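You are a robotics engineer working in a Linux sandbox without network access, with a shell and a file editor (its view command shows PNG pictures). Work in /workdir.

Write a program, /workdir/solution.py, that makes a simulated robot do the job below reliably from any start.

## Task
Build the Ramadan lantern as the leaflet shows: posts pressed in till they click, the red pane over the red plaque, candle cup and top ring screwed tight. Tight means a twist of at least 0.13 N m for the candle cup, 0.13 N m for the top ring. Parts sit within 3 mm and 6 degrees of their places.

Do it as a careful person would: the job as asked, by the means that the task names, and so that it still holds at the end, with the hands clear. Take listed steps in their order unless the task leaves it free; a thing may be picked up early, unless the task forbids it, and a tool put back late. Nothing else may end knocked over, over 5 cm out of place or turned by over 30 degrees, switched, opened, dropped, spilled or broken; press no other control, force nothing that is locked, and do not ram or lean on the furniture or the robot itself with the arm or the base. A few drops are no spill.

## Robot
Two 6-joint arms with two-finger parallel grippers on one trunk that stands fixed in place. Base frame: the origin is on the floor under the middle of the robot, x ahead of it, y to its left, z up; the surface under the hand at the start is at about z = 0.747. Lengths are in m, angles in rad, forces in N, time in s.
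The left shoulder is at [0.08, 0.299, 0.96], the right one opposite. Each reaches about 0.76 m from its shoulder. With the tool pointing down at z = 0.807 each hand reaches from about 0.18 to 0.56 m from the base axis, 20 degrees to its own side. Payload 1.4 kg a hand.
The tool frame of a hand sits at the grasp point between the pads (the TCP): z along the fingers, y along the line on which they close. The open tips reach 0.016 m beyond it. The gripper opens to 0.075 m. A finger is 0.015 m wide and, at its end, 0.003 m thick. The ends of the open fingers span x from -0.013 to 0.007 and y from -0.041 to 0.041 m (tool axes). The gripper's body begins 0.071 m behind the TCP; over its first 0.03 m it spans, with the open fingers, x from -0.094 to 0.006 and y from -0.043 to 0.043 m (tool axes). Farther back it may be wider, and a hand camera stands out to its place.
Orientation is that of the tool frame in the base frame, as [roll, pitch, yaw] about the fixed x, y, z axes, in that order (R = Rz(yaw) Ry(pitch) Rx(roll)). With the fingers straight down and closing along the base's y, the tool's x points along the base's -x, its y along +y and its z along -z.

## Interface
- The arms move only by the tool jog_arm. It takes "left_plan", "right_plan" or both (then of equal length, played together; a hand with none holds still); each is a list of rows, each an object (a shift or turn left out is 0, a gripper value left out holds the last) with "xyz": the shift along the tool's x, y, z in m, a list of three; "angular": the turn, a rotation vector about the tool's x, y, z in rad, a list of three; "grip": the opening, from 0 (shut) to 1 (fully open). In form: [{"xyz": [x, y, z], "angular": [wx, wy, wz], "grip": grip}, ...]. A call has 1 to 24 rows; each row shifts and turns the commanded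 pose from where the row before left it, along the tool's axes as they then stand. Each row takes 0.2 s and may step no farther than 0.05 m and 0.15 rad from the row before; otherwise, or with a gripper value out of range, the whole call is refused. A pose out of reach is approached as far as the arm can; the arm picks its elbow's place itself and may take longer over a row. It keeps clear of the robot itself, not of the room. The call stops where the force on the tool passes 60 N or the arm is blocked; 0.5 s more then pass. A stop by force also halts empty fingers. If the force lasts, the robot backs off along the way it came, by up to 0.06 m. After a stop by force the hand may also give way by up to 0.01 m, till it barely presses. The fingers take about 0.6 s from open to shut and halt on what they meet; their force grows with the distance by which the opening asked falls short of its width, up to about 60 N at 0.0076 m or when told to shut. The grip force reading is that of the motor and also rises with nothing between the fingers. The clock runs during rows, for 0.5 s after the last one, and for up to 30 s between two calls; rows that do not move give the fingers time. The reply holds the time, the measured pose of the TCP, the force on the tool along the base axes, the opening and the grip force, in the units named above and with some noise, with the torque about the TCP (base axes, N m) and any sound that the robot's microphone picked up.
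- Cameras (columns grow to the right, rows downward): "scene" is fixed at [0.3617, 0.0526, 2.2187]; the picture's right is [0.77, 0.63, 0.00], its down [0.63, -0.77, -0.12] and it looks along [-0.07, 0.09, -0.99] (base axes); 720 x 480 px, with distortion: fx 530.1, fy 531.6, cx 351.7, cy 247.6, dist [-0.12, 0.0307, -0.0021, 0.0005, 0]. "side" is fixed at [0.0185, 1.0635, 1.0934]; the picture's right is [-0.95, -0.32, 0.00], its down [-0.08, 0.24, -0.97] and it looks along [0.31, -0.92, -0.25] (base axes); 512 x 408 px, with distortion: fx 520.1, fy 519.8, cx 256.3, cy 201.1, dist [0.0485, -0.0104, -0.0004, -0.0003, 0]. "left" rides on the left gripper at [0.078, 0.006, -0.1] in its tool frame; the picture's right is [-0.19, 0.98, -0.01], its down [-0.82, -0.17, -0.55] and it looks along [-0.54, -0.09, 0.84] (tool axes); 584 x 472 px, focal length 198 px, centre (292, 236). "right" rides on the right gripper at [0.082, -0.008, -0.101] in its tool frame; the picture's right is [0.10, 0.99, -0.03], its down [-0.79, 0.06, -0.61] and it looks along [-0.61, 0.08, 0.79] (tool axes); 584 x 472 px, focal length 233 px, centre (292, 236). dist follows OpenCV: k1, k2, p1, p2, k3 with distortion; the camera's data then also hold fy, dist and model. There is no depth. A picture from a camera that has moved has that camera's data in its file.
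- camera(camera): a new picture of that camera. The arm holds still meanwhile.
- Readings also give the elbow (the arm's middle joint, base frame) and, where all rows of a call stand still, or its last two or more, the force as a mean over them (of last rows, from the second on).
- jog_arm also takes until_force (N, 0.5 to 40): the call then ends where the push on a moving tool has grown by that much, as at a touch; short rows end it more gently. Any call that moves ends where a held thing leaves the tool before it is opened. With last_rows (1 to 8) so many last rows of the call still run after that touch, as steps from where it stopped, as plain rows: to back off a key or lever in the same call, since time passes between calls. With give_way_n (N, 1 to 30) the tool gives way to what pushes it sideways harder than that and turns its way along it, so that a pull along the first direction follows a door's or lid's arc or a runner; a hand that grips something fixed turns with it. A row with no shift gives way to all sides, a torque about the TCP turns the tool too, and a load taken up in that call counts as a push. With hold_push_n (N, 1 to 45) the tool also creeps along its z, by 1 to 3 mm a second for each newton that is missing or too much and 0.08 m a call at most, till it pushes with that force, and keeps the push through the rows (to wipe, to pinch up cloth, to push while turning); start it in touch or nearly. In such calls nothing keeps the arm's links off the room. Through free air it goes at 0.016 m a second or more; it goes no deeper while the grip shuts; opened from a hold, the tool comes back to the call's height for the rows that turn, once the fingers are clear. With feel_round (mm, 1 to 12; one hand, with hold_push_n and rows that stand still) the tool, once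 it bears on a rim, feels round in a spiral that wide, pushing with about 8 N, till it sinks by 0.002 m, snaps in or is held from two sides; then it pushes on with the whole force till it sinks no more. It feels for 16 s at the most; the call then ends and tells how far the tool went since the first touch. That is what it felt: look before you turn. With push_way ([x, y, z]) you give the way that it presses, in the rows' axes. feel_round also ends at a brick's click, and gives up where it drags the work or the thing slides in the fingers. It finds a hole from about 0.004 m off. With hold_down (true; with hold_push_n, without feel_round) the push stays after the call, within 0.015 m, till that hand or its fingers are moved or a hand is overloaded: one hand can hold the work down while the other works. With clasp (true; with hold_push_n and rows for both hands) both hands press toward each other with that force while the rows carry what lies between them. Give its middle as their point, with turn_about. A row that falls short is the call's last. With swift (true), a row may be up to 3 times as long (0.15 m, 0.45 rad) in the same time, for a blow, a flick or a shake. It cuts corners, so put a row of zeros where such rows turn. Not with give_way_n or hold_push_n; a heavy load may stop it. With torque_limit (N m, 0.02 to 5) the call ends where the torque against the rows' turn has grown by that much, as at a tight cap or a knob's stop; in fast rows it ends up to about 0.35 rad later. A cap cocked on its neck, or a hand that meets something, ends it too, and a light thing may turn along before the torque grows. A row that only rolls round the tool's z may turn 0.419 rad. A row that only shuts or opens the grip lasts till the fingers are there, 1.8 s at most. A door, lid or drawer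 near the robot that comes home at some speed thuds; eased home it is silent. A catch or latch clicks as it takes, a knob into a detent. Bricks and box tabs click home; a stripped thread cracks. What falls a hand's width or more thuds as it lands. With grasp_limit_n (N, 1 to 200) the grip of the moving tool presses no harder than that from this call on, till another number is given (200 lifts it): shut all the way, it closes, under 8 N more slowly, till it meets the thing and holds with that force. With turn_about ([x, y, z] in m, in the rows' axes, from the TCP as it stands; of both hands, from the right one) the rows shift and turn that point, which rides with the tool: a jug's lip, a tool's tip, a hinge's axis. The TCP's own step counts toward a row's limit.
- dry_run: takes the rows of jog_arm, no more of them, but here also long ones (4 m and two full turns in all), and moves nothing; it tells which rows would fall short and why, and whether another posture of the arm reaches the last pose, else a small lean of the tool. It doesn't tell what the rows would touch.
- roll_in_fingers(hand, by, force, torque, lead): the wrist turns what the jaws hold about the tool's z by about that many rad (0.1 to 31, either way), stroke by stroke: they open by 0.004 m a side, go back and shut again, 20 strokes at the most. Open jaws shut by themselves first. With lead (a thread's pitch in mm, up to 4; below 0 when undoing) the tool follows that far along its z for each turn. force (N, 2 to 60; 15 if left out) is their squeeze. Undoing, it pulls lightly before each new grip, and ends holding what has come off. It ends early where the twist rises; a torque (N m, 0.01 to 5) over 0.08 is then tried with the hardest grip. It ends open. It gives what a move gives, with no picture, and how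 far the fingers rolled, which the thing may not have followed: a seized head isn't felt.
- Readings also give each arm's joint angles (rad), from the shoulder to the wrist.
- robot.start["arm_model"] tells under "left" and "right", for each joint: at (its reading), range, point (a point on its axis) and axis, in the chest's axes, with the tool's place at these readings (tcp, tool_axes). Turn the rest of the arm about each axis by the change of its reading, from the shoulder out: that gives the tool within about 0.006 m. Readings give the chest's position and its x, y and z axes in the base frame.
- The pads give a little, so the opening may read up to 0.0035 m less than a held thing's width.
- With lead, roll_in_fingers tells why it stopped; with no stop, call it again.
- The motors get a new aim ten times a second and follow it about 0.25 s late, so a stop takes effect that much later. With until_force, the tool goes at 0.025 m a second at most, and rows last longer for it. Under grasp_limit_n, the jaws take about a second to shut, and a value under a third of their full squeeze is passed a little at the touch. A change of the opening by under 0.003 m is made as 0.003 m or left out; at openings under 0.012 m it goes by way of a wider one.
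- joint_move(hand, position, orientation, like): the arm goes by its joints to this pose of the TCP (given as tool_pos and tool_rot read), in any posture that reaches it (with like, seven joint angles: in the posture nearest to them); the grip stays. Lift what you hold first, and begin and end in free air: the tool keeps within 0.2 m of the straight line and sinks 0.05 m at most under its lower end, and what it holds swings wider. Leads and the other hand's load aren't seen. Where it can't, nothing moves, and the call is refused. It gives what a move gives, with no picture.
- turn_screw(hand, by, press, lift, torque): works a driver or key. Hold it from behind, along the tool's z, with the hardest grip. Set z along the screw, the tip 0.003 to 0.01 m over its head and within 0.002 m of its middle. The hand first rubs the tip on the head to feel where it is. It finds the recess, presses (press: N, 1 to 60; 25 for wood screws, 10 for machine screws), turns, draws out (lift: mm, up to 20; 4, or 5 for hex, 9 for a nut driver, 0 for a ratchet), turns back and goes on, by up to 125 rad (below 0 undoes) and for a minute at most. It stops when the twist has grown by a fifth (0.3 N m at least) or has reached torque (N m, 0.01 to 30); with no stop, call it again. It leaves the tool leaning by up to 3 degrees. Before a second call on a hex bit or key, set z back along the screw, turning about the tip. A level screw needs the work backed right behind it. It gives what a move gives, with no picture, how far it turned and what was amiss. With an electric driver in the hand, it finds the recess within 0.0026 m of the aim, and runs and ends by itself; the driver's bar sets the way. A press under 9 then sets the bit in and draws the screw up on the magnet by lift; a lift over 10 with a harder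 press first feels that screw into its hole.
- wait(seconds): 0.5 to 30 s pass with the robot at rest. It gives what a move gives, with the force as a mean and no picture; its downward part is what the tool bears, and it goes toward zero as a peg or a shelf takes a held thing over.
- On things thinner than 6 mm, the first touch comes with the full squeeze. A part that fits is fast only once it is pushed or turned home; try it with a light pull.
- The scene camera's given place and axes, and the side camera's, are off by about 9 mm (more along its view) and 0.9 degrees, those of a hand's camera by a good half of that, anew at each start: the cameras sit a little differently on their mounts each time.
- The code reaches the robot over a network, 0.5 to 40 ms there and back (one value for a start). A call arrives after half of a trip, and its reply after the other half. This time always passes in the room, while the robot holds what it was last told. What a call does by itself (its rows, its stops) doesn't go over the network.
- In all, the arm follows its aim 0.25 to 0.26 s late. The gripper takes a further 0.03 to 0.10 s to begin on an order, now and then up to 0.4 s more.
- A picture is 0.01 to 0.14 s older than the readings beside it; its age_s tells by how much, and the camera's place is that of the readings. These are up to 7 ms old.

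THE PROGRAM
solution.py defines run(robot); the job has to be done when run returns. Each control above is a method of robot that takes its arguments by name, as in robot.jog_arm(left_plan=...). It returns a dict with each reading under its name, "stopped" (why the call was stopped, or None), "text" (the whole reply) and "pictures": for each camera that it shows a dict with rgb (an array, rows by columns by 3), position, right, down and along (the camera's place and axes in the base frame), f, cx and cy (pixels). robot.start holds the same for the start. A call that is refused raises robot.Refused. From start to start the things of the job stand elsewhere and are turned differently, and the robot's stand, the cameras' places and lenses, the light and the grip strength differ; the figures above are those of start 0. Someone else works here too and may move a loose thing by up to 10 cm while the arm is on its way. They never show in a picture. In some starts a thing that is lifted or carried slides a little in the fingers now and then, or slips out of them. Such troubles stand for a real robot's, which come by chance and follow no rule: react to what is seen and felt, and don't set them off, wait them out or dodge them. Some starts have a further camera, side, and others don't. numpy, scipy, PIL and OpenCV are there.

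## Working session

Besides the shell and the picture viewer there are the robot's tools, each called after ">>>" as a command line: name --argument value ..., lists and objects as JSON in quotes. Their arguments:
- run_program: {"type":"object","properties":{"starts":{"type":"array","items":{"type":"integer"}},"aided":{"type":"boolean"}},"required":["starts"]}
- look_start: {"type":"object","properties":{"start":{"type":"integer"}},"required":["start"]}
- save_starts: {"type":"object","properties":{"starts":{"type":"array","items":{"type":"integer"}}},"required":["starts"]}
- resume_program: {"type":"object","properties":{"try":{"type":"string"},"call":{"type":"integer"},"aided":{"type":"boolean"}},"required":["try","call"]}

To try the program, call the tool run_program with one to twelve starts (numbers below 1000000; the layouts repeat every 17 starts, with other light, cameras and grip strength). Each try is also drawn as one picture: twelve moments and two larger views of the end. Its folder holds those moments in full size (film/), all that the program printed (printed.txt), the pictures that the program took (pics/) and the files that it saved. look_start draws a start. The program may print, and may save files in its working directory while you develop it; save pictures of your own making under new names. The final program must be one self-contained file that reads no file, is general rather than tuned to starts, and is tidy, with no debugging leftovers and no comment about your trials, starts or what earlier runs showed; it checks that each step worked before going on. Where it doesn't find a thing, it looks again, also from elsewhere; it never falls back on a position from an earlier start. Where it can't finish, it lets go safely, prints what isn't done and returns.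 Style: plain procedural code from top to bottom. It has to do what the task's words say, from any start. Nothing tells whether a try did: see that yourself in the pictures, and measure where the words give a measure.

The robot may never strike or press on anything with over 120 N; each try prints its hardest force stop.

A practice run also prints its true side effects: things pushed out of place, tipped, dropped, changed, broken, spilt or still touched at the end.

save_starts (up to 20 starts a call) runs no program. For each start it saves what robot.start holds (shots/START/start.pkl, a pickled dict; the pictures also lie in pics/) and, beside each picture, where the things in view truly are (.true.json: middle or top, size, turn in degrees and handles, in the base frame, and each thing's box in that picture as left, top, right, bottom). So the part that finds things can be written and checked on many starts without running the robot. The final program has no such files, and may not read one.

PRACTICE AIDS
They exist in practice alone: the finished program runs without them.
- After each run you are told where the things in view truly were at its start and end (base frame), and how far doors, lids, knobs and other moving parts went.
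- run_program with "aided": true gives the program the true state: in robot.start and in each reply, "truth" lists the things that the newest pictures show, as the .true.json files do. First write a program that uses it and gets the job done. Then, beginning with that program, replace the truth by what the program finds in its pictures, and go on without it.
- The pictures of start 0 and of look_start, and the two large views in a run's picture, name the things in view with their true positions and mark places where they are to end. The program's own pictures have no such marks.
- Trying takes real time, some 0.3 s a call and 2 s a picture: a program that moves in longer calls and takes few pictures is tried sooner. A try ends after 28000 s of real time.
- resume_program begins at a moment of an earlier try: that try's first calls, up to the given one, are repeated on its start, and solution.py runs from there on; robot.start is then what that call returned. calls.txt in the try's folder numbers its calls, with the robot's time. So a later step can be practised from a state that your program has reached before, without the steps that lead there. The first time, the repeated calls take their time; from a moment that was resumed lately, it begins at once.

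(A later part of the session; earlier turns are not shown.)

```bash
cd /workdir && ls && wc -l src/*.py && ls tools dev && cat tools/mk.py && cat src/a_*.py src/b_*.py
```

```text
dev
pics
runs
shots
solution.py
src
start0
tools
view
  182 src/a_geometry.py
  173 src/b_shapes.py
  121 src/c_calibration.py
  152 src/d_views.py
  348 src/e_finding.py
  250 src/f_planning.py
  182 src/g_motion.py
  374 src/h_steps.py
 1782 total
dev:
aid.py
base.py
cal.py
edge.py
harness.py
x1.py
x2.py
x3.py
x4.py
x5.py
x6.py
x7.py
y1.py
z1.py
z2.py
z3.py
z4.py
z5.py
z6.py
z7.py
z8.py
z9.py

tools:
__pycache__
ba.py
cal2.py
cal3.py
det.py
dummy.py
env.py
kin.py
lg.py
mk.py
mont.py
old.py
prof.py
rect.py
show.py
summ.py
t1.py
t2.py
t3.py
t4.py
truth.py
v.py
"""mk.py final | mk.py dev [experiment.py]"""
import sys,glob
src=''.join(open(f).read() for f in sorted(glob.glob('/workdir/src/*.py')))
if sys.argv[1]=='final':
    src=''.join(l for l in src.splitlines(True) if not l.rstrip().endswith('# DEV'))
else:
    src="import os\nos.environ['OPENBLAS_NUM_THREADS']='1'\n"+src+open('/workdir/dev/harness.py').read()
    if len(sys.argv)>2: src+=open(sys.argv[2]).read()
    src+='''
_run = run
def run(robot):
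    import sys
    out = sys.stdout; sys.stdout = open('log.txt', 'w')
    try: _run(Proxy(robot))
    except Exception: print(traceback.format_exc())
    checkpoint('end'); sys.stdout.close(); sys.stdout = out
    L = [l for l in open('log.txt') if not l.startswith('#') and not l.startswith('  ') and l.strip()]
    print('built', [t['name'] for t in WORLD['built']]); print(''.join(L)[-500:])
'''
open('/workdir/solution.py','w').write(src)
compile(src,'solution.py','exec')
"""Builds the Ramadan lantern with two arms.

The arms first calibrate themselves from their own pictures. Every part is then found by its colour and shape,
looked at again just before it is taken, and measured in the hand by both cameras before it is put in.
"""
from functools import cache
from itertools import permutations, product, zip_longest

import cv2
import numpy as np
from scipy.ndimage import maximum_filter1d
from scipy.spatial import ConvexHull
from scipy.spatial.transform import Rotation

# ---------------------------------------------------------------- geometry

MM = 0.001
UP = np.array([0.0, 0.0, 1.0])
QUARTER = np.pi / 2


def rx(a):
    c, s = np.cos(a), np.sin(a)
    return np.array([[1, 0, 0], [0, c, -s], [0, s, c]])


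def ry(a):
    c, s = np.cos(a), np.sin(a)
    return np.array([[c, 0, s], [0, 1, 0], [-s, 0, c]])


def rz(a):
    c, s = np.cos(a), np.sin(a)
    return np.array([[c, -s, 0], [s, c, 0], [0, 0, 1]])


def pose(R=np.eye(3), p=(0, 0, 0)):
    T = np.eye(4)
    T[:3, :3], T[:3, 3] = R, p
    return T


def shift(x, y, z):
    return pose(p=(x, y, z))


def raised(T, height):
    return shift(0, 0, height) @ T


def inv(T):
    return pose(T[:3, :3].T, -T[:3, :3].T @ T[:3, 3])


def apply(T, points):
    return np.asarray(points) @ T[:3, :3].T + T[:3, 3]


def rotvec(R):
    return Rotation.from_matrix(R).as_rotvec()


def rotmat(v):
    return cv2.Rodrigues(np.asarray(v, float))[0]


def nudge(x):
    """The pose given by a shift and a rotation vector."""
    return pose(rotmat(x[3:6]), x[:3])


def about(point, R):
    """The motion that turns everything by R about a point."""
    return pose(R, point - R @ point)


def norm(v):
    return np.linalg.norm(v, axis=-1)


def unit(v):
    return v / (norm(v)[..., None] + 1e-12)


def wrap(angle, period=2 * np.pi):
    return (angle + period / 2) % period - period / 2


def bearing(v):
    return np.arctan2(v[1], v[0])


def line(A, B, step=0.02, turn=0.1):
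    """Poses on the straight way from A to B, without A."""
    v, d = rotvec(A[:3, :3].T @ B[:3, :3]), B[:3, 3] - A[:3, 3]
    n = int(max(1, np.ceil(norm(d) / step), np.ceil(norm(v) / turn)))
    return [pose(A[:3, :3] @ rotmat(v * k / n), A[:3, 3] + d * k / n) for k in range(1, n + 1)]


# ---------------------------------------------------------------- the arms' kinematics

HANDS = ('left', 'right')
OTHER = {'left': 'right', 'right': 'left'}
FOOT = {'left': np.array([0.06, 0.3, 0.96]), 'right': np.array([0.06, -0.3, 0.96])}
WRIST = np.array([-0.044, 0.0, -0.1663])
TOOL_AXES = ry(QUARTER).round()
UPPER_ARM, FOREARM, FOREARM_BEND = 0.264, np.hypot(0.245, 0.06), np.arctan2(0.06, 0.245)
Q_LOW = np.array([-2.58, -1.536, 0.035, -1.536, -1.536, -2.059])
Q_HIGH = np.array([2.58, 2.059, 3.054, 1.536, 1.536, 2.059])
LINK_MASS = np.array([0, 1.2, 0.9, 0.45, 0.35, 0.65])

ARM = {}      # per hand: calibration, commanded pose, what it holds
WORLD = {}    # the robot, its last reply, the table, the parts' scale
THINGS = {}   # per name: kind, colour and pose of everything found so far


def skeleton(q):
    """Places and axes of the six joints, seen from the arm's foot, and the tool's axes."""
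    R = rz(q[0])
    shoulder, hinge = R[:, 0] * 0.02, R[:, 1]
    R = R @ ry(q[1])
    elbow = shoulder + R[:, 2] * UPPER_ARM
    R = R @ ry(q[2] - QUARTER)
    knuckle = elbow + R @ [0.245, 0, 0.06]
    R = R @ ry(q[3])
    wrist = knuckle + R[:, 0] * 0.074
    tool = R @ rz(q[4]) @ rx(q[5]) @ TOOL_AXES
    places = np.array([shoulder, shoulder, elbow, knuckle, wrist, wrist])
    return places, np.array([UP, hinge, hinge, hinge, R[:, 2], tool[:, 2]]), tool


def forward(hand, q):
    places, _, R = skeleton(q)
    return pose(R, FOOT[hand] + places[5] - R @ WRIST)


def inverse(hand, T):
    """Joint angles for a tool pose, whatever their limits; None beyond the arm's length."""
    w = apply(T, WRIST) - FOOT[hand]
    M = rz(-bearing(w)) @ T[:3, :3] @ TOOL_AXES.T
    pitch = np.arctan2(-M[2, 0], M[0, 0])
    out, up = np.hypot(w[0], w[1]) - 0.02 - 0.074 * np.cos(pitch), w[2] + 0.074 * np.sin(pitch)
    c = (out ** 2 + up ** 2 - UPPER_ARM ** 2 - FOREARM ** 2) / (2 * UPPER_ARM * FOREARM)
    if abs(c) > 1:
        return None
    lean = np.arctan2(out, up) - np.arctan2(FOREARM * np.sqrt(1 - c * c), UPPER_ARM + FOREARM * c)
    elbow = np.arccos(c) + FOREARM_BEND
    return np.array([bearing(w), lean, elbow, pitch - lean - elbow + QUARTER,
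                     np.arcsin(np.clip(M[1, 0], -1, 1)), np.arctan2(-M[1, 2], M[1, 1])])


def own_weight(q):
    """The torque that the arm's weight puts on each joint."""
    places, axes, _ = skeleton(q)
    middles = np.vstack([(places[:4] + places[1:5]) / 2, places[5] + 0.02 * axes[5], places[5] + 0.08 * axes[5]])
    beyond = np.triu(np.ones((6, 6))) * LINK_MASS
    levers = beyond @ middles - beyond.sum(1)[:, None] * places
    return 9.81 * (levers[:, 0] * axes[:, 1] - levers[:, 1] * axes[:, 0])


def true_pose(hand, q, arm):
    """Where the tool really is when the motors read q."""
    return arm['base'] @ forward(hand, q + arm['offset'] + arm['flex'] * own_weight(q))


def joints_for(hand, T, margin=0.03):
    """The motor angles that really bring the tool to T; None where it is out of reach."""
    arm = ARM[hand]
    q = inverse(hand, inv(arm['base']) @ T)
    if q is None:
        return None
    q = q - arm['offset']
    q = q - arm['flex'] * own_weight(q - arm['flex'] * own_weight(q))
    within = np.all(q > Q_LOW + margin) and np.all(q < Q_HIGH - margin) and q[2] > FOREARM_BEND + 0.2 + margin
    return q if within else None


def pointing(heading, tilt=0.0, roll=0.0):
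    """Tool axes: fingers down, leaning by tilt toward the heading, then rolled."""
    return rz(heading) @ ry(QUARTER - tilt) @ rx(roll) @ TOOL_AXES


# ---------------------------------------------------------------- shapes
# Parts are given in mm, upright, from the middle of their foot. A solid is the convex hull of some corners.

FACES = 14
PLINTH_TOP, SOCKET, STUD = 20.0, 42.0, 10.0
PEG, POST_TOP, POST_HALF = 12.0, 121.0, 8.0
PANE_HALF, PANE_TOP = 37.25, 108.0
CUP_FLOOR, CUP_TOP, CANDLE_TOP = 16.0, 32.0, 58.0
SKIRT, DOME_TOP, ROOF_TOP = 8.0, 78.0, 88.0
LOOP_MIDDLE, LOOP, WIRE = 29.3, 14.6, 3.1
BOARD = 12.0
PAGE_HALF, PAGE_HEIGHT, PAGE_LEAN = 210.0, 300.0, np.radians(30)

# Round pieces as (bottom, top, bottom radius, top radius); square ones likewise with half their width.
ROUND = {'plinth': [(PLINTH_TOP, PLINTH_TOP + STUD, 3, 3)],
         'cup': [(0, 14, 9, 9), (14, CUP_TOP, 16, 16)],
         'candle': [(0, CANDLE_TOP, 11, 11)],
         'roof': [(46, 50, 15, 15), (50, 55.5, 15, 21), (55.5, 68, 21, 21), (68, DOME_TOP, 21, 11),
                  (DOME_TOP, ROOF_TOP, 3, 3)],
         'ring': [(0, 12, 11, 11), (12, 16, 11, 5)]}
SQUARE = {'plinth': [(0, 2, 66, 66), (2, 8, 66, 60), (8, PLINTH_TOP, 60, 60)],
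          'post': [(0, PEG, 4.5, 4.5), (PEG, POST_TOP, POST_HALF, POST_HALF)],
          'roof': [(0, SKIRT, 54, 54), (SKIRT, SKIRT + 2, 60, 60), (SKIRT + 2, 46, 60, 17)]}
SYMMETRY = {'plinth': 4, 'cup': 0, 'candle': 0, 'post': 4, 'pane': 2, 'roof': 4, 'ring': 2}
SHAPES = {}


def rectangle(x0, x1, y0, y1, z):
    return np.array([(x0, y0, z), (x1, y0, z), (x1, y1, z), (x0, y1, z)], float)


def square(half, z):
    return rectangle(-half, half, -half, half, z)


def block(x0, x1, y0, y1, z0, z1):
    return np.vstack([rectangle(x0, x1, y0, y1, z0), rectangle(x0, x1, y0, y1, z1)])


def circle(radius, z, count=12):
    a = np.arange(count) * 2 * np.pi / count
    return np.c_[radius * np.cos(a), radius * np.sin(a), np.full(count, z)]


def faces_of(corners):
    planes = np.unique(ConvexHull(corners).equations.round(6) + 0.0, axis=0)
    return planes[np.arange(FACES) % len(planes)]


def skin_of(solids, spacing):
    """Points all over some solids."""
    points = [np.vstack(solids)]
    for corners in solids:
        a, b = np.triu_indices(len(corners), 1)
        between = np.linspace(corners[a], corners[b], int(np.ptp(corners, axis=0).max() / spacing) + 3).reshape(-1, 3)
        points.append(between[distance(between, faces_of(corners)[None]) > -0.5 * MM])
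    points = np.vstack(points)
    return points[np.unique((points / spacing).round(), axis=0, return_index=True)[1]]


def edge(a, b, spacing):
    """Marks along a straight edge: each is a point and the edge's direction."""
    a, b = np.asarray(a, float), np.asarray(b, float)
    count = max(2, round(norm(b - a) / spacing))
    return np.c_[np.linspace(a, b, count + 2)[1:-1], np.tile(unit(b - a), (count, 1))]


def rim(corners, spacing):
    return np.vstack([edge(a, b, spacing) for a, b in zip(corners, np.roll(corners, -1, 0))])


def ribs(lower, upper, spacing):
    return np.vstack([edge(a, b, spacing) for a, b in zip(lower, upper)])


def hoop(radius, z, count=20):
    points = circle(radius, z, count)
    return np.c_[points, unit(np.cross(UP, points))]


def make_shapes(scale):
    """Fills SHAPES with each kind's solids, skin and fixed edges, in metres."""
    solids = {kind: [np.vstack([circle(a, z0), circle(b, z1)]) for z0, z1, a, b in ROUND.get(kind, [])]
              + [np.vstack([square(a, z0), square(b, z1)]) for z0, z1, a, b in SQUARE.get(kind, [])]
              for kind in SYMMETRY}
    pane = block(-PANE_HALF, PANE_HALF, -1.5, 1.5, 0, PANE_TOP)
    page = rectangle(-PAGE_HALF, PAGE_HALF, 0, PAGE_HEIGHT, 0) @ rx(QUARTER - PAGE_LEAN).T
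    solids['pane'] = [pane]
    solids['leaflet'] = [np.vstack([page, page[:2] + [0, 195, 0]])]
    solids['ring'] += [block(LOOP - WIRE, LOOP + WIRE - 1, 1 - WIRE, WIRE - 1, -6, 6) @ ry(k * np.pi / 4).T
                       + LOOP_MIDDLE * UP for k in range(8)]
    edges = {'plinth': [rim(square(60, PLINTH_TOP), 7), rim(square(60, 8), 20), rim(square(66, 2), 14)]
             + [rim(square(4.9, PLINTH_TOP) + corner, 3) for corner in square(SOCKET, 0)],
             'cup': [hoop(16, CUP_TOP, 28), hoop(12.5, CUP_TOP), hoop(16, 14), hoop(9, 0)],
             'candle': [hoop(11, CANDLE_TOP), hoop(11, 0)],
             'post': [ribs(rectangle(-x, x, -y, y, PEG), rectangle(-x, x, -y, y, POST_TOP - 6), spacing)
                      for x, y, spacing in ((POST_HALF, POST_HALF, 6), (POST_HALF, 2, 14), (2, POST_HALF, 14))]
             + [rim(square(POST_HALF, PEG), 4), rim(square(4, POST_TOP), 4), rim(square(3.5, 0), 3),
                ribs(square(4.5, 1), square(4.5, PEG), 3)] + [rim(square(7, POST_TOP), 2)[k::7] for k in (0, 6)],
             'pane': [ribs(pane[:4], pane[4:], 6), rim(pane[:4], 7), rim(pane[4:], 5)],
             'roof': [rim(square(60, SKIRT), 8), rim(square(60, SKIRT + 2), 8), rim(square(54, 0), 10),
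                      ribs(square(60, SKIRT + 2), square(17, 46), 6), hoop(21, 68), hoop(11, DOME_TOP, 12)],
             'ring': [hoop(11, 0), hoop(11, 12)],
             'leaflet': [rim(page, 15)]}
    for kind in solids:
        size = MM if kind == 'leaflet' else scale * MM
        scaled = [corners * size for corners in solids[kind]]
        SHAPES[kind] = {'faces': np.array([faces_of(corners) for corners in scaled]),
                        'skin': skin_of(scaled, 0.05 if kind == 'leaflet' else 0.012),
                        'edges': np.vstack(edges[kind]) * np.repeat([size, 1], 3)}
    WORLD['mm'] = scale * MM


def outline(kind, eye):
    """A part's edges and the flanks of its round pieces, as seen from a point in the part's own frame."""
    mm, marks = WORLD['mm'], [np.zeros((0, 6))]
    eye = eye / mm
    for z0, z1, a, b in ROUND.get(kind, []):
        facing = (a + (b - a) * (eye[2] - z0) / (z1 - z0)) / (norm(eye[:2]) + 1e-9)
        if abs(facing) < 1:
            for side in (-1, 1):
                out = rz(bearing(eye) + side * np.arccos(facing))[:, 0]
                marks.append(edge(a * out + z0 * UP, b * out + z1 * UP, 3))
    if kind == 'ring':
        core = hoop(LOOP, 0, 24).reshape(-1, 2, 3) @ rx(QUARTER).T
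        points, along = core[:, 0] + LOOP_MIDDLE * UP, core[:, 1]
        marks += [np.c_[points + side * unit(np.cross(along, eye - points)), along] for side in (-WIRE, WIRE)]
    return np.vstack([SHAPES[kind]['edges'], np.vstack(marks) * np.repeat([mm, 1], 3)])


def gripper(hand, width):
    """The shape of a hand in its tool frame: two solids for each finger, then rail, motor and camera."""
    key = (hand, round(width / (2 * MM)))
    if key not in SHAPES:
        solids, half = [], key[1]
        for side in (-1, 1):
            cuts = [rectangle(back, 6.5, side * half, side * (half + thick), z)
                    for z, back, thick in ((15.5, -4, 2.5), (-25, -46, 13), (-59, -92, 28))]
            solids += [np.vstack(cuts[:2]), np.vstack(cuts[1:])]
        camera = apply(ARM[hand]['bracket'], block(-14, 14, -14, 14, -32, -2) * MM) / MM
        solids += [block(-94, 7, -48, 48, -86, -59), block(-92, -60, -17, 17, -115, -86),
                   np.vstack([circle(30, -86), circle(30, -200)]) + [-44, 0, 0], camera,
                   np.vstack([camera[:4], block(-20, -15, -5, 5, -122, -112)[::2]])]
        solids = [corners * MM for corners in solids]
        SHAPES[key] = {'solids': solids, 'faces': np.array([faces_of(corners) for corners in solids]),
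                       'fingers': skin_of(solids[0:3:2], 0.007), 'body': skin_of(solids[1:2] + solids[3:], 0.016)}
    return SHAPES[key]


def placed(faces, T):
    return faces @ inv(T)


def distance(points, faces):
    """About how far each point lies outside the nearest of some solids."""
    heights = faces[..., :3].reshape(-1, 3) @ np.transpose(points) + faces[..., 3].reshape(-1, 1)
    return heights.reshape(len(faces), FACES, len(points)).max(1).min(0, initial=1.0)


def hidden(points, eye, faces, graze=0.4 * MM):
    """Which points lie behind one of some solids."""
    at_eye = (faces[..., :3] @ eye + faces[..., 3] + graze)[..., None]
    at_point = faces[..., :3] @ points.T + faces[..., 3:] + graze
    crossing = at_eye / (at_eye - at_point + 1e-12)
    enters = np.where(at_eye > 0, np.where(at_point > 0, 2, crossing), 0).max(1)
    leaves = np.where((at_eye <= 0) & (at_point > 0), crossing, 1).min(1)
    return (enters < leaves).any(0)


def solids_of(things):
    return np.vstack([np.zeros((0, FACES, 4))] + [placed(SHAPES[t['kind']]['faces'], t['T']) for t in things])
```

```bash
cd /workdir && cat src/c_*.py src/d_*.py
```

```text
# ---------------------------------------------------------------- calibration of both arms from their pictures

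CENTRE = np.array([291.5, 235.5])
SIZE = np.array([584, 472])
USUAL_FLEX = np.array([0, 0.0008, 0.0015, 0.006, 0.02, 0])
# How far each may be off: joint offsets, joint flex, camera mount (shift, turn), foot of the arm (shift, turn).
ARM_SPREAD = np.r_[[0.04] * 6, 1e-8, 0.0005, 0.001, 0.004, 0.012, 1e-8, np.repeat([0.006, 0.008, 0.015, 0.01], 3)]


def arm_from(x, hand):
    return {'offset': x[:6], 'flex': USUAL_FLEX + x[6:12], 'mount': ARM[hand]['bracket'] @ nudge(x[12:18]),
            'base': shift(*FOOT[hand]) @ nudge(x[18:24]) @ shift(*-FOOT[hand])}


def lens_poses(views, x):
    arms = {hand: arm_from(part, hand) for hand, part in zip(HANDS, x.reshape(2, -1))}
    return np.array([true_pose(v['hand'], v['q'], arms[v['hand']]) @ arms[v['hand']]['mount'] for v in views])


def features(view):
    sift = cv2.SIFT_create(nfeatures=900, contrastThreshold=0.015, enable_precise_upscale=True)
    keys, looks = sift.detectAndCompute(cv2.cvtColor(view['rgb'], cv2.COLOR_RGB2GRAY), beside_gripper(view, 25))
    if len(keys) < 2:
        return np.zeros((2, 2)), np.zeros((2, 128), np.float32)
    return (np.array([k.pt for k in keys]) - CENTRE) / view['f'], np.sqrt(looks / looks.sum(1, keepdims=True))


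def matches(one, other, found, found_other):
    """Pairs of features in two views that look alike and agree with one motion of the camera."""
    likeness = found[1] @ found_other[1].T
    rows, best = np.arange(len(likeness)), likeness.argmax(1)
    first = likeness[rows, best]
    likeness[rows, best] = 0
    pairs = np.c_[rows, best][1 - first < 0.6 * (1 - likeness.max(1))]
    a, b = found[0][pairs[:, 0]], found_other[0][pairs[:, 1]]
    plane = unit(np.cross(rays(one, a * one['f'] + CENTRE), one['T'][:3, 3] - other['T'][:3, 3]))
    likely = (np.abs((plane * rays(other, b * other['f'] + CENTRE)).sum(1)) < 0.25) & (norm(a - b) > 0.02)
    if likely.sum() < 14:
        return []
    _, agree = cv2.findEssentialMat(a[likely], b[likely], np.eye(3), cv2.RANSAC, 0.99, 0.9 / one['f'], 100)
    return [] if agree is None or agree.sum() < 12 else pairs[likely][agree.ravel() > 0]


def sightings(views):
    """For the features seen in three views or more: the view, the feature's number and its place in the view."""
    found, parent, tracks = [features(view) for view in views], {}, {}

    def root(key):
        while parent.setdefault(key, key) != key:
            key = parent[key]
        return key

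    for i, one in enumerate(views):
        for j, other in enumerate(views[:i]):
            if norm(apply(one['T'], 0.3 * UP) - apply(other['T'], 0.3 * UP)) < 0.55:
                for a, b in matches(one, other, found[i], found[j]):
                    parent[root((i, a))] = root((j, b))
    for key in list(parent):
        tracks.setdefault(root(key), []).append(key)
    tracks = [t for t in tracks.values() if 3 <= len(t) == len({i for i, _ in t})]
    table = np.array([(i, n, *found[i][0][a]) for n, track in enumerate(tracks) for i, a in track])
    return table[:, 0].astype(int), table[:, 1].astype(int), table[:, 2:]


def bundle_adjust(views, x):
    """Fits both arms' errors, a little slack for each view, and the features' places to the sightings."""
    seen_in, point, seen_at = sightings(views)
    spread = np.r_[ARM_SPREAD[:18], [1e-8] * 6, ARM_SPREAD]
    prior = (0.3 / np.r_[spread, np.tile(np.repeat([0.0003, 0.001], 3), len(views))]) ** 2
    f = np.array([view['f'] for view in views])[seen_in, None]
    count, size, slack = point.max() + 1, 6 * len(views), np.zeros((len(views), 6))
    first = np.unique(point, return_index=True)[1]
    C = lens_poses(views, x)[seen_in[first]]
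    middle = C[:, :3, 3].mean(0)
    way = unit(np.einsum('nij,nj->ni', C[:, :3, :3], np.c_[seen_at[first], np.ones(count)]))
    X = np.c_[C[:, :3, 3] - middle + way * 0.3 / np.maximum(-way[:, 2:], 0.3), np.ones(count)]
    for turn in range(24):
        X, C = unit(X), lens_poses(views, x)
        if turn % 8 == 0:
            moved = [np.linalg.inv(C) @ lens_poses(views, x + 1e-5 * e) for e in np.eye(len(x))]
            chain = np.column_stack([np.c_[D[:, :3, 3], rotvec(D[:, :3, :3])].ravel() / 1e-5 for D in moved])
            chain = np.c_[chain, np.eye(size)]
        P = np.array([inv(c @ nudge(s)) @ shift(*middle) for c, s in zip(C, slack)])[seen_in, :3]
        Y = np.einsum('nij,nj->ni', P, X[point])
        depth = np.maximum(Y[:, 2:], 0.02)
        miss = (Y[:, :2] / depth - seen_at) * f
        weight = (Y[:, 2:] > 0.02) / np.hypot(1, norm(miss)[:, None] / max(0.4, 60 * 0.7 ** turn))
        by_ray = np.concatenate([np.tile(np.eye(2), (len(Y), 1, 1)), -(Y[:, :2] / depth)[..., None]], 2)
        by_ray *= (f * weight / depth)[..., None]
        by_point = by_ray @ P
        by_view = np.concatenate([-by_ray * X[point, 3, None, None], np.cross(by_ray, Y[:, None])], 2)
        stiff, pull = X[:, :, None] * X[:, None] * 1e6 + np.eye(4) * 30, np.zeros((count, 4))
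        np.add.at(stiff, point, by_point.transpose(0, 2, 1) @ by_point)
        np.add.at(pull, point, np.einsum('nij,ni->nj', by_point, miss * weight))
        soft = np.linalg.cholesky(np.linalg.inv(stiff))
        coupling = np.zeros((len(views), 6, count, 4))
        coupling[seen_in, :, point] = by_view.transpose(0, 2, 1) @ by_point @ soft[point]
        coupling, pull = coupling.reshape(size, -1), np.einsum('pij,pi->pj', soft, pull).ravel()
        if turn >= 3:
            H, g = np.zeros((len(views), 6, len(views), 6)), np.zeros((len(views), 6))
            np.add.at(H, (seen_in, slice(None), seen_in), by_view.transpose(0, 2, 1) @ by_view)
            np.add.at(g, seen_in, np.einsum('nij,ni->nj', by_view, miss * weight))
            H = chain.T @ (H.reshape(size, size) - coupling @ coupling.T) @ chain + np.diag(prior)
            step = -np.linalg.solve(H, chain.T @ (g.ravel() - coupling @ pull) + prior * np.r_[x, slack.ravel()])
            x, slack = x + step[:len(x)], slack + step[len(x):].reshape(-1, 6)
            pull = pull + (chain @ step) @ coupling
        X = X - np.einsum('pij,pj->pi', soft, pull.reshape(-1, 4))
    sure = (np.bincount(point[norm(miss) < 0.8], minlength=count) >= 3) & (X[:, 3] > 0.3)
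    note('bundle', len(views), 'points', count, 'median', np.median(norm(miss)), 'slack', slack.std(0) * 1000)  # DEV
    return x, X[sure, :3] / X[sure, 3:] + middle


def calibrate(views):
    """Calibrates both arms, places the views anew and returns the features' places."""
    WORLD['errors'], points = bundle_adjust(views, WORLD['errors'])
    for hand, x in zip(HANDS, WORLD['errors'].reshape(2, -1)):
        ARM[hand].update(arm_from(x, hand))
    place_views(views)
    return points


# ---------------------------------------------------------------- views

def project(view, points):
    Y = (np.asarray(points) - view['T'][:3, 3]) @ view['T'][:3, :3]
    return Y[..., :2] / np.maximum(Y[..., 2:], 1e-4) * view['f'] + CENTRE


def rays(view, pixels):
    return unit(np.c_[(pixels - CENTRE) / view['f'], np.ones(len(pixels))] @ view['T'][:3, :3].T)


def sample(picture, pixels, way=cv2.INTER_CUBIC):
    return cv2.remap(picture, np.clip(pixels, -9, 999).astype(np.float32), None, way)


def place_views(views):
    for view in views:
        arm = ARM[view['hand']]
        view['T'] = true_pose(view['hand'], view['q'], arm) @ arm['mount']
        view['hands'] = arm_solids(OTHER[view['hand']], *view['other'])


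def beside_gripper(view, margin):
    """A mask of the pixels that the camera's own hand leaves free."""
    mask = np.ones(SIZE[::-1], np.uint8)
    lens = {'T': ARM[view['hand']]['mount'], 'f': view['f']}
    for corners in gripper(view['hand'], view['width'])['solids'][:7]:
        hull = cv2.convexHull(project(lens, np.maximum(corners, [-1, -1, -0.13])).round().astype(np.int32))
        cv2.fillConvexPoly(mask, hull, 0)
        cv2.polylines(mask, [hull], True, 0, 2 * margin)
    return mask


def in_frame(pixels, margin):
    return np.all((pixels > margin) & (pixels < SIZE - 1 - margin), axis=-1)


def in_the_way(view, others):
    """The solids that may hide something in a view: both hands and the other things."""
    hand = placed(gripper(view['hand'], view['width'])['faces'], view['T'] @ inv(ARM[view['hand']]['mount']))
    return np.vstack([np.vstack([hand[:7], view['hands']]) - [0, 0, 0, 1.5 * MM], solids_of(others)])


def share_seen(view, points, others):
    seen = in_frame(project(view, points), 6)
    return (seen & ~hidden(points, view['T'][:3, 3], in_the_way(view, others))).mean() if seen.any() else 0.0


def skin(thing):
    return apply(thing['T'], SHAPES[thing['kind']]['skin'])


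def middle(thing):
    own = SHAPES[thing['kind']]['skin']
    return apply(thing['T'], (own.min(0) + own.max(0)) / 2)


def all_but(*things):
    return [thing for thing in THINGS.values() if not any(thing is other for other in things)]


def best_views(thing, views, count):
    points, others = skin(thing)[::4], all_but(thing)
    worth = np.array([share_seen(view, points, others) / norm(view['T'][:3, 3] - middle(thing)) for view in views])
    return [views[i] for i in np.argsort(-worth)[:count] if worth[i] > 0.25 * worth.max()]


# ---------------------------------------------------------------- fitting shapes to edges

def edges_near(view, things, reach, blockers):
    """Looks across each visible mark for an edge: the marks' places, their offsets in pixels, the edges'
    strength, and how the offsets change with the marks' places and with a shift of the picture."""
    eye, marks = view['T'][:3, 3], []
    for thing in things:
        own = outline(thing['kind'], apply(inv(thing['T']), eye))
        marks.append(np.c_[apply(thing['T'], own[:, :3]), own[:, 3:] @ thing['T'][:3, :3].T])
    marks = np.vstack(marks)
    marks = marks[in_frame(project(view, marks[:, :3]), reach + 3) & ~hidden(marks[:, :3], eye, solids_of(things))]
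    marks = marks[~hidden(marks[:, :3], eye, blockers)]
    if len(marks) < 4:
        return None
    points, pixels = marks[:, :3], project(view, marks[:, :3])
    along = unit(project(view, points + 1e-4 * marks[:, 3:]) - pixels)
    across, steps = along[:, ::-1] * [-1, 1], np.arange(-reach - 1, reach + 1.01, 0.5)
    light = np.array([sample(view['rgb'], (pixels + k * along)[:, None] + steps[:, None] * across[:, None]) + 4.0
                      for k in (-1, 0, 1)]) ** 2.2
    rows = 7.3 * light / light.mean((0, 2), keepdims=True) ** 0.773
    profile = rows.mean(0)
    slope = norm(profile[:, 2:] - profile[:, :-2])
    clean = slope[:, 1:-1] - norm(rows[2] - rows[0])[:, 2:-2] / 2
    peak = (slope[:, 1:-1] >= slope[:, :-2]) & (slope[:, 1:-1] > slope[:, 2:])
    i, k = np.arange(len(points)), (peak * np.clip(clean, 0, 25) * np.exp(-0.7 * (steps[2:-2] / reach) ** 2)).argmax(1)
    a, b, c = slope[i, k], slope[i, k + 1], slope[i, k + 2]
    offset = steps[k + 2] + 0.25 * np.clip((a - c) / np.minimum(a - 2 * b + c, -1e-6), -1, 1)
    by_place = np.c_[across * view['f'], -(across * (pixels - CENTRE)).sum(1)] @ view['T'][:3, :3].T
    by_place /= ((points - eye) @ view['T'][:3, 2])[:, None]
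    return points, offset, peak[i, k] * np.clip((clean[i, k] - 2.5) / 8, 0, 1), by_place, across


def fit(things, views, spread, reaches=(3, 2, 1.5), frame=None, growth=1e-6):
    """Moves some things together till their edges meet those in the views. The spread tells how far they may
    shift (mm) and turn (degrees) along the frame's axes. Returns the share of their edges that was met, and
    how much larger than their shapes they seem."""
    frame = pose(p=middle(things[0])) if frame is None else frame
    spread = np.r_[np.multiply(spread, np.repeat([MM, np.pi / 180], 3)), growth, np.full(2 * len(views), 0.2)]
    blockers = [in_the_way(view, all_but(*things)) for view in views]
    moved, size = np.zeros(len(spread)), len(spread)
    for reach in reaches:
        J, offsets, weights = [np.zeros((0, size))], [], []
        for n, view in enumerate(views):
            seen = edges_near(view, things, reach, blockers[n])
            if seen:
                points, offset, strength, by_place, across = seen
                arm, by_place = apply(inv(frame), points), by_place @ frame[:3, :3]
                J.append(np.zeros((len(points), size)))
                J[-1][:, :7] = np.c_[by_place, np.cross(arm, by_place), (arm * by_place).sum(1)]
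                J[-1][:, 7 + 2 * n:9 + 2 * n] = across
                offsets.extend(offset)
                weights.extend(strength)
        J, offsets, weights, step = np.vstack(J), np.array(offsets), np.array(weights), np.zeros(size)
        for scale in reach * np.array([1, 0.6, 0.4, 0.3, 0.3]):
            trust = weights / (1 + ((offsets - J @ step) / (1.5 * scale)) ** 2) ** 2 / 0.6 ** 2
            step = np.linalg.solve((J.T * trust) @ J + np.diag(spread ** -2.0),
                                   J.T @ (trust * offsets) - moved / spread ** 2)
        moved[:6] += step[:6]
        for thing in things:
            thing['T'] = frame @ nudge(step) @ inv(frame) @ thing['T']
        frame = frame @ shift(*step[:3])
    return (weights * (np.abs(offsets - J @ step) < 0.7)).sum() / (len(weights) + 10), step[6]


def move_to(things, T):
    """Moves some things together, so that the first gets a pose."""
    motion = T @ inv(things[0]['T'])
    for thing in things:
        thing['T'] = motion @ thing['T']
        thing['T'][:3, :3] = rotmat(rotvec(thing['T'][:3, :3]))


def fit_from(starts, things, views, spread, reaches=(6, 4, 3, 2, 1.5), frame=None, enough=2.0):
    """Fits some things from several poses of the first in turn, till the best fit is good enough, and keeps that."""
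    best = (-1, None)
    for tries, T in enumerate(starts):
        move_to(things, T)
        best = max(best, (fit(things, views, spread, reaches, frame)[0], things[0]['T']), key=lambda pair: pair[0])
        if best[0] > enough - 0.012 * min(tries, 10):
            break
    move_to(things, best[1])
    WORLD['tries'] = tries  # DEV
    return best[0]
```

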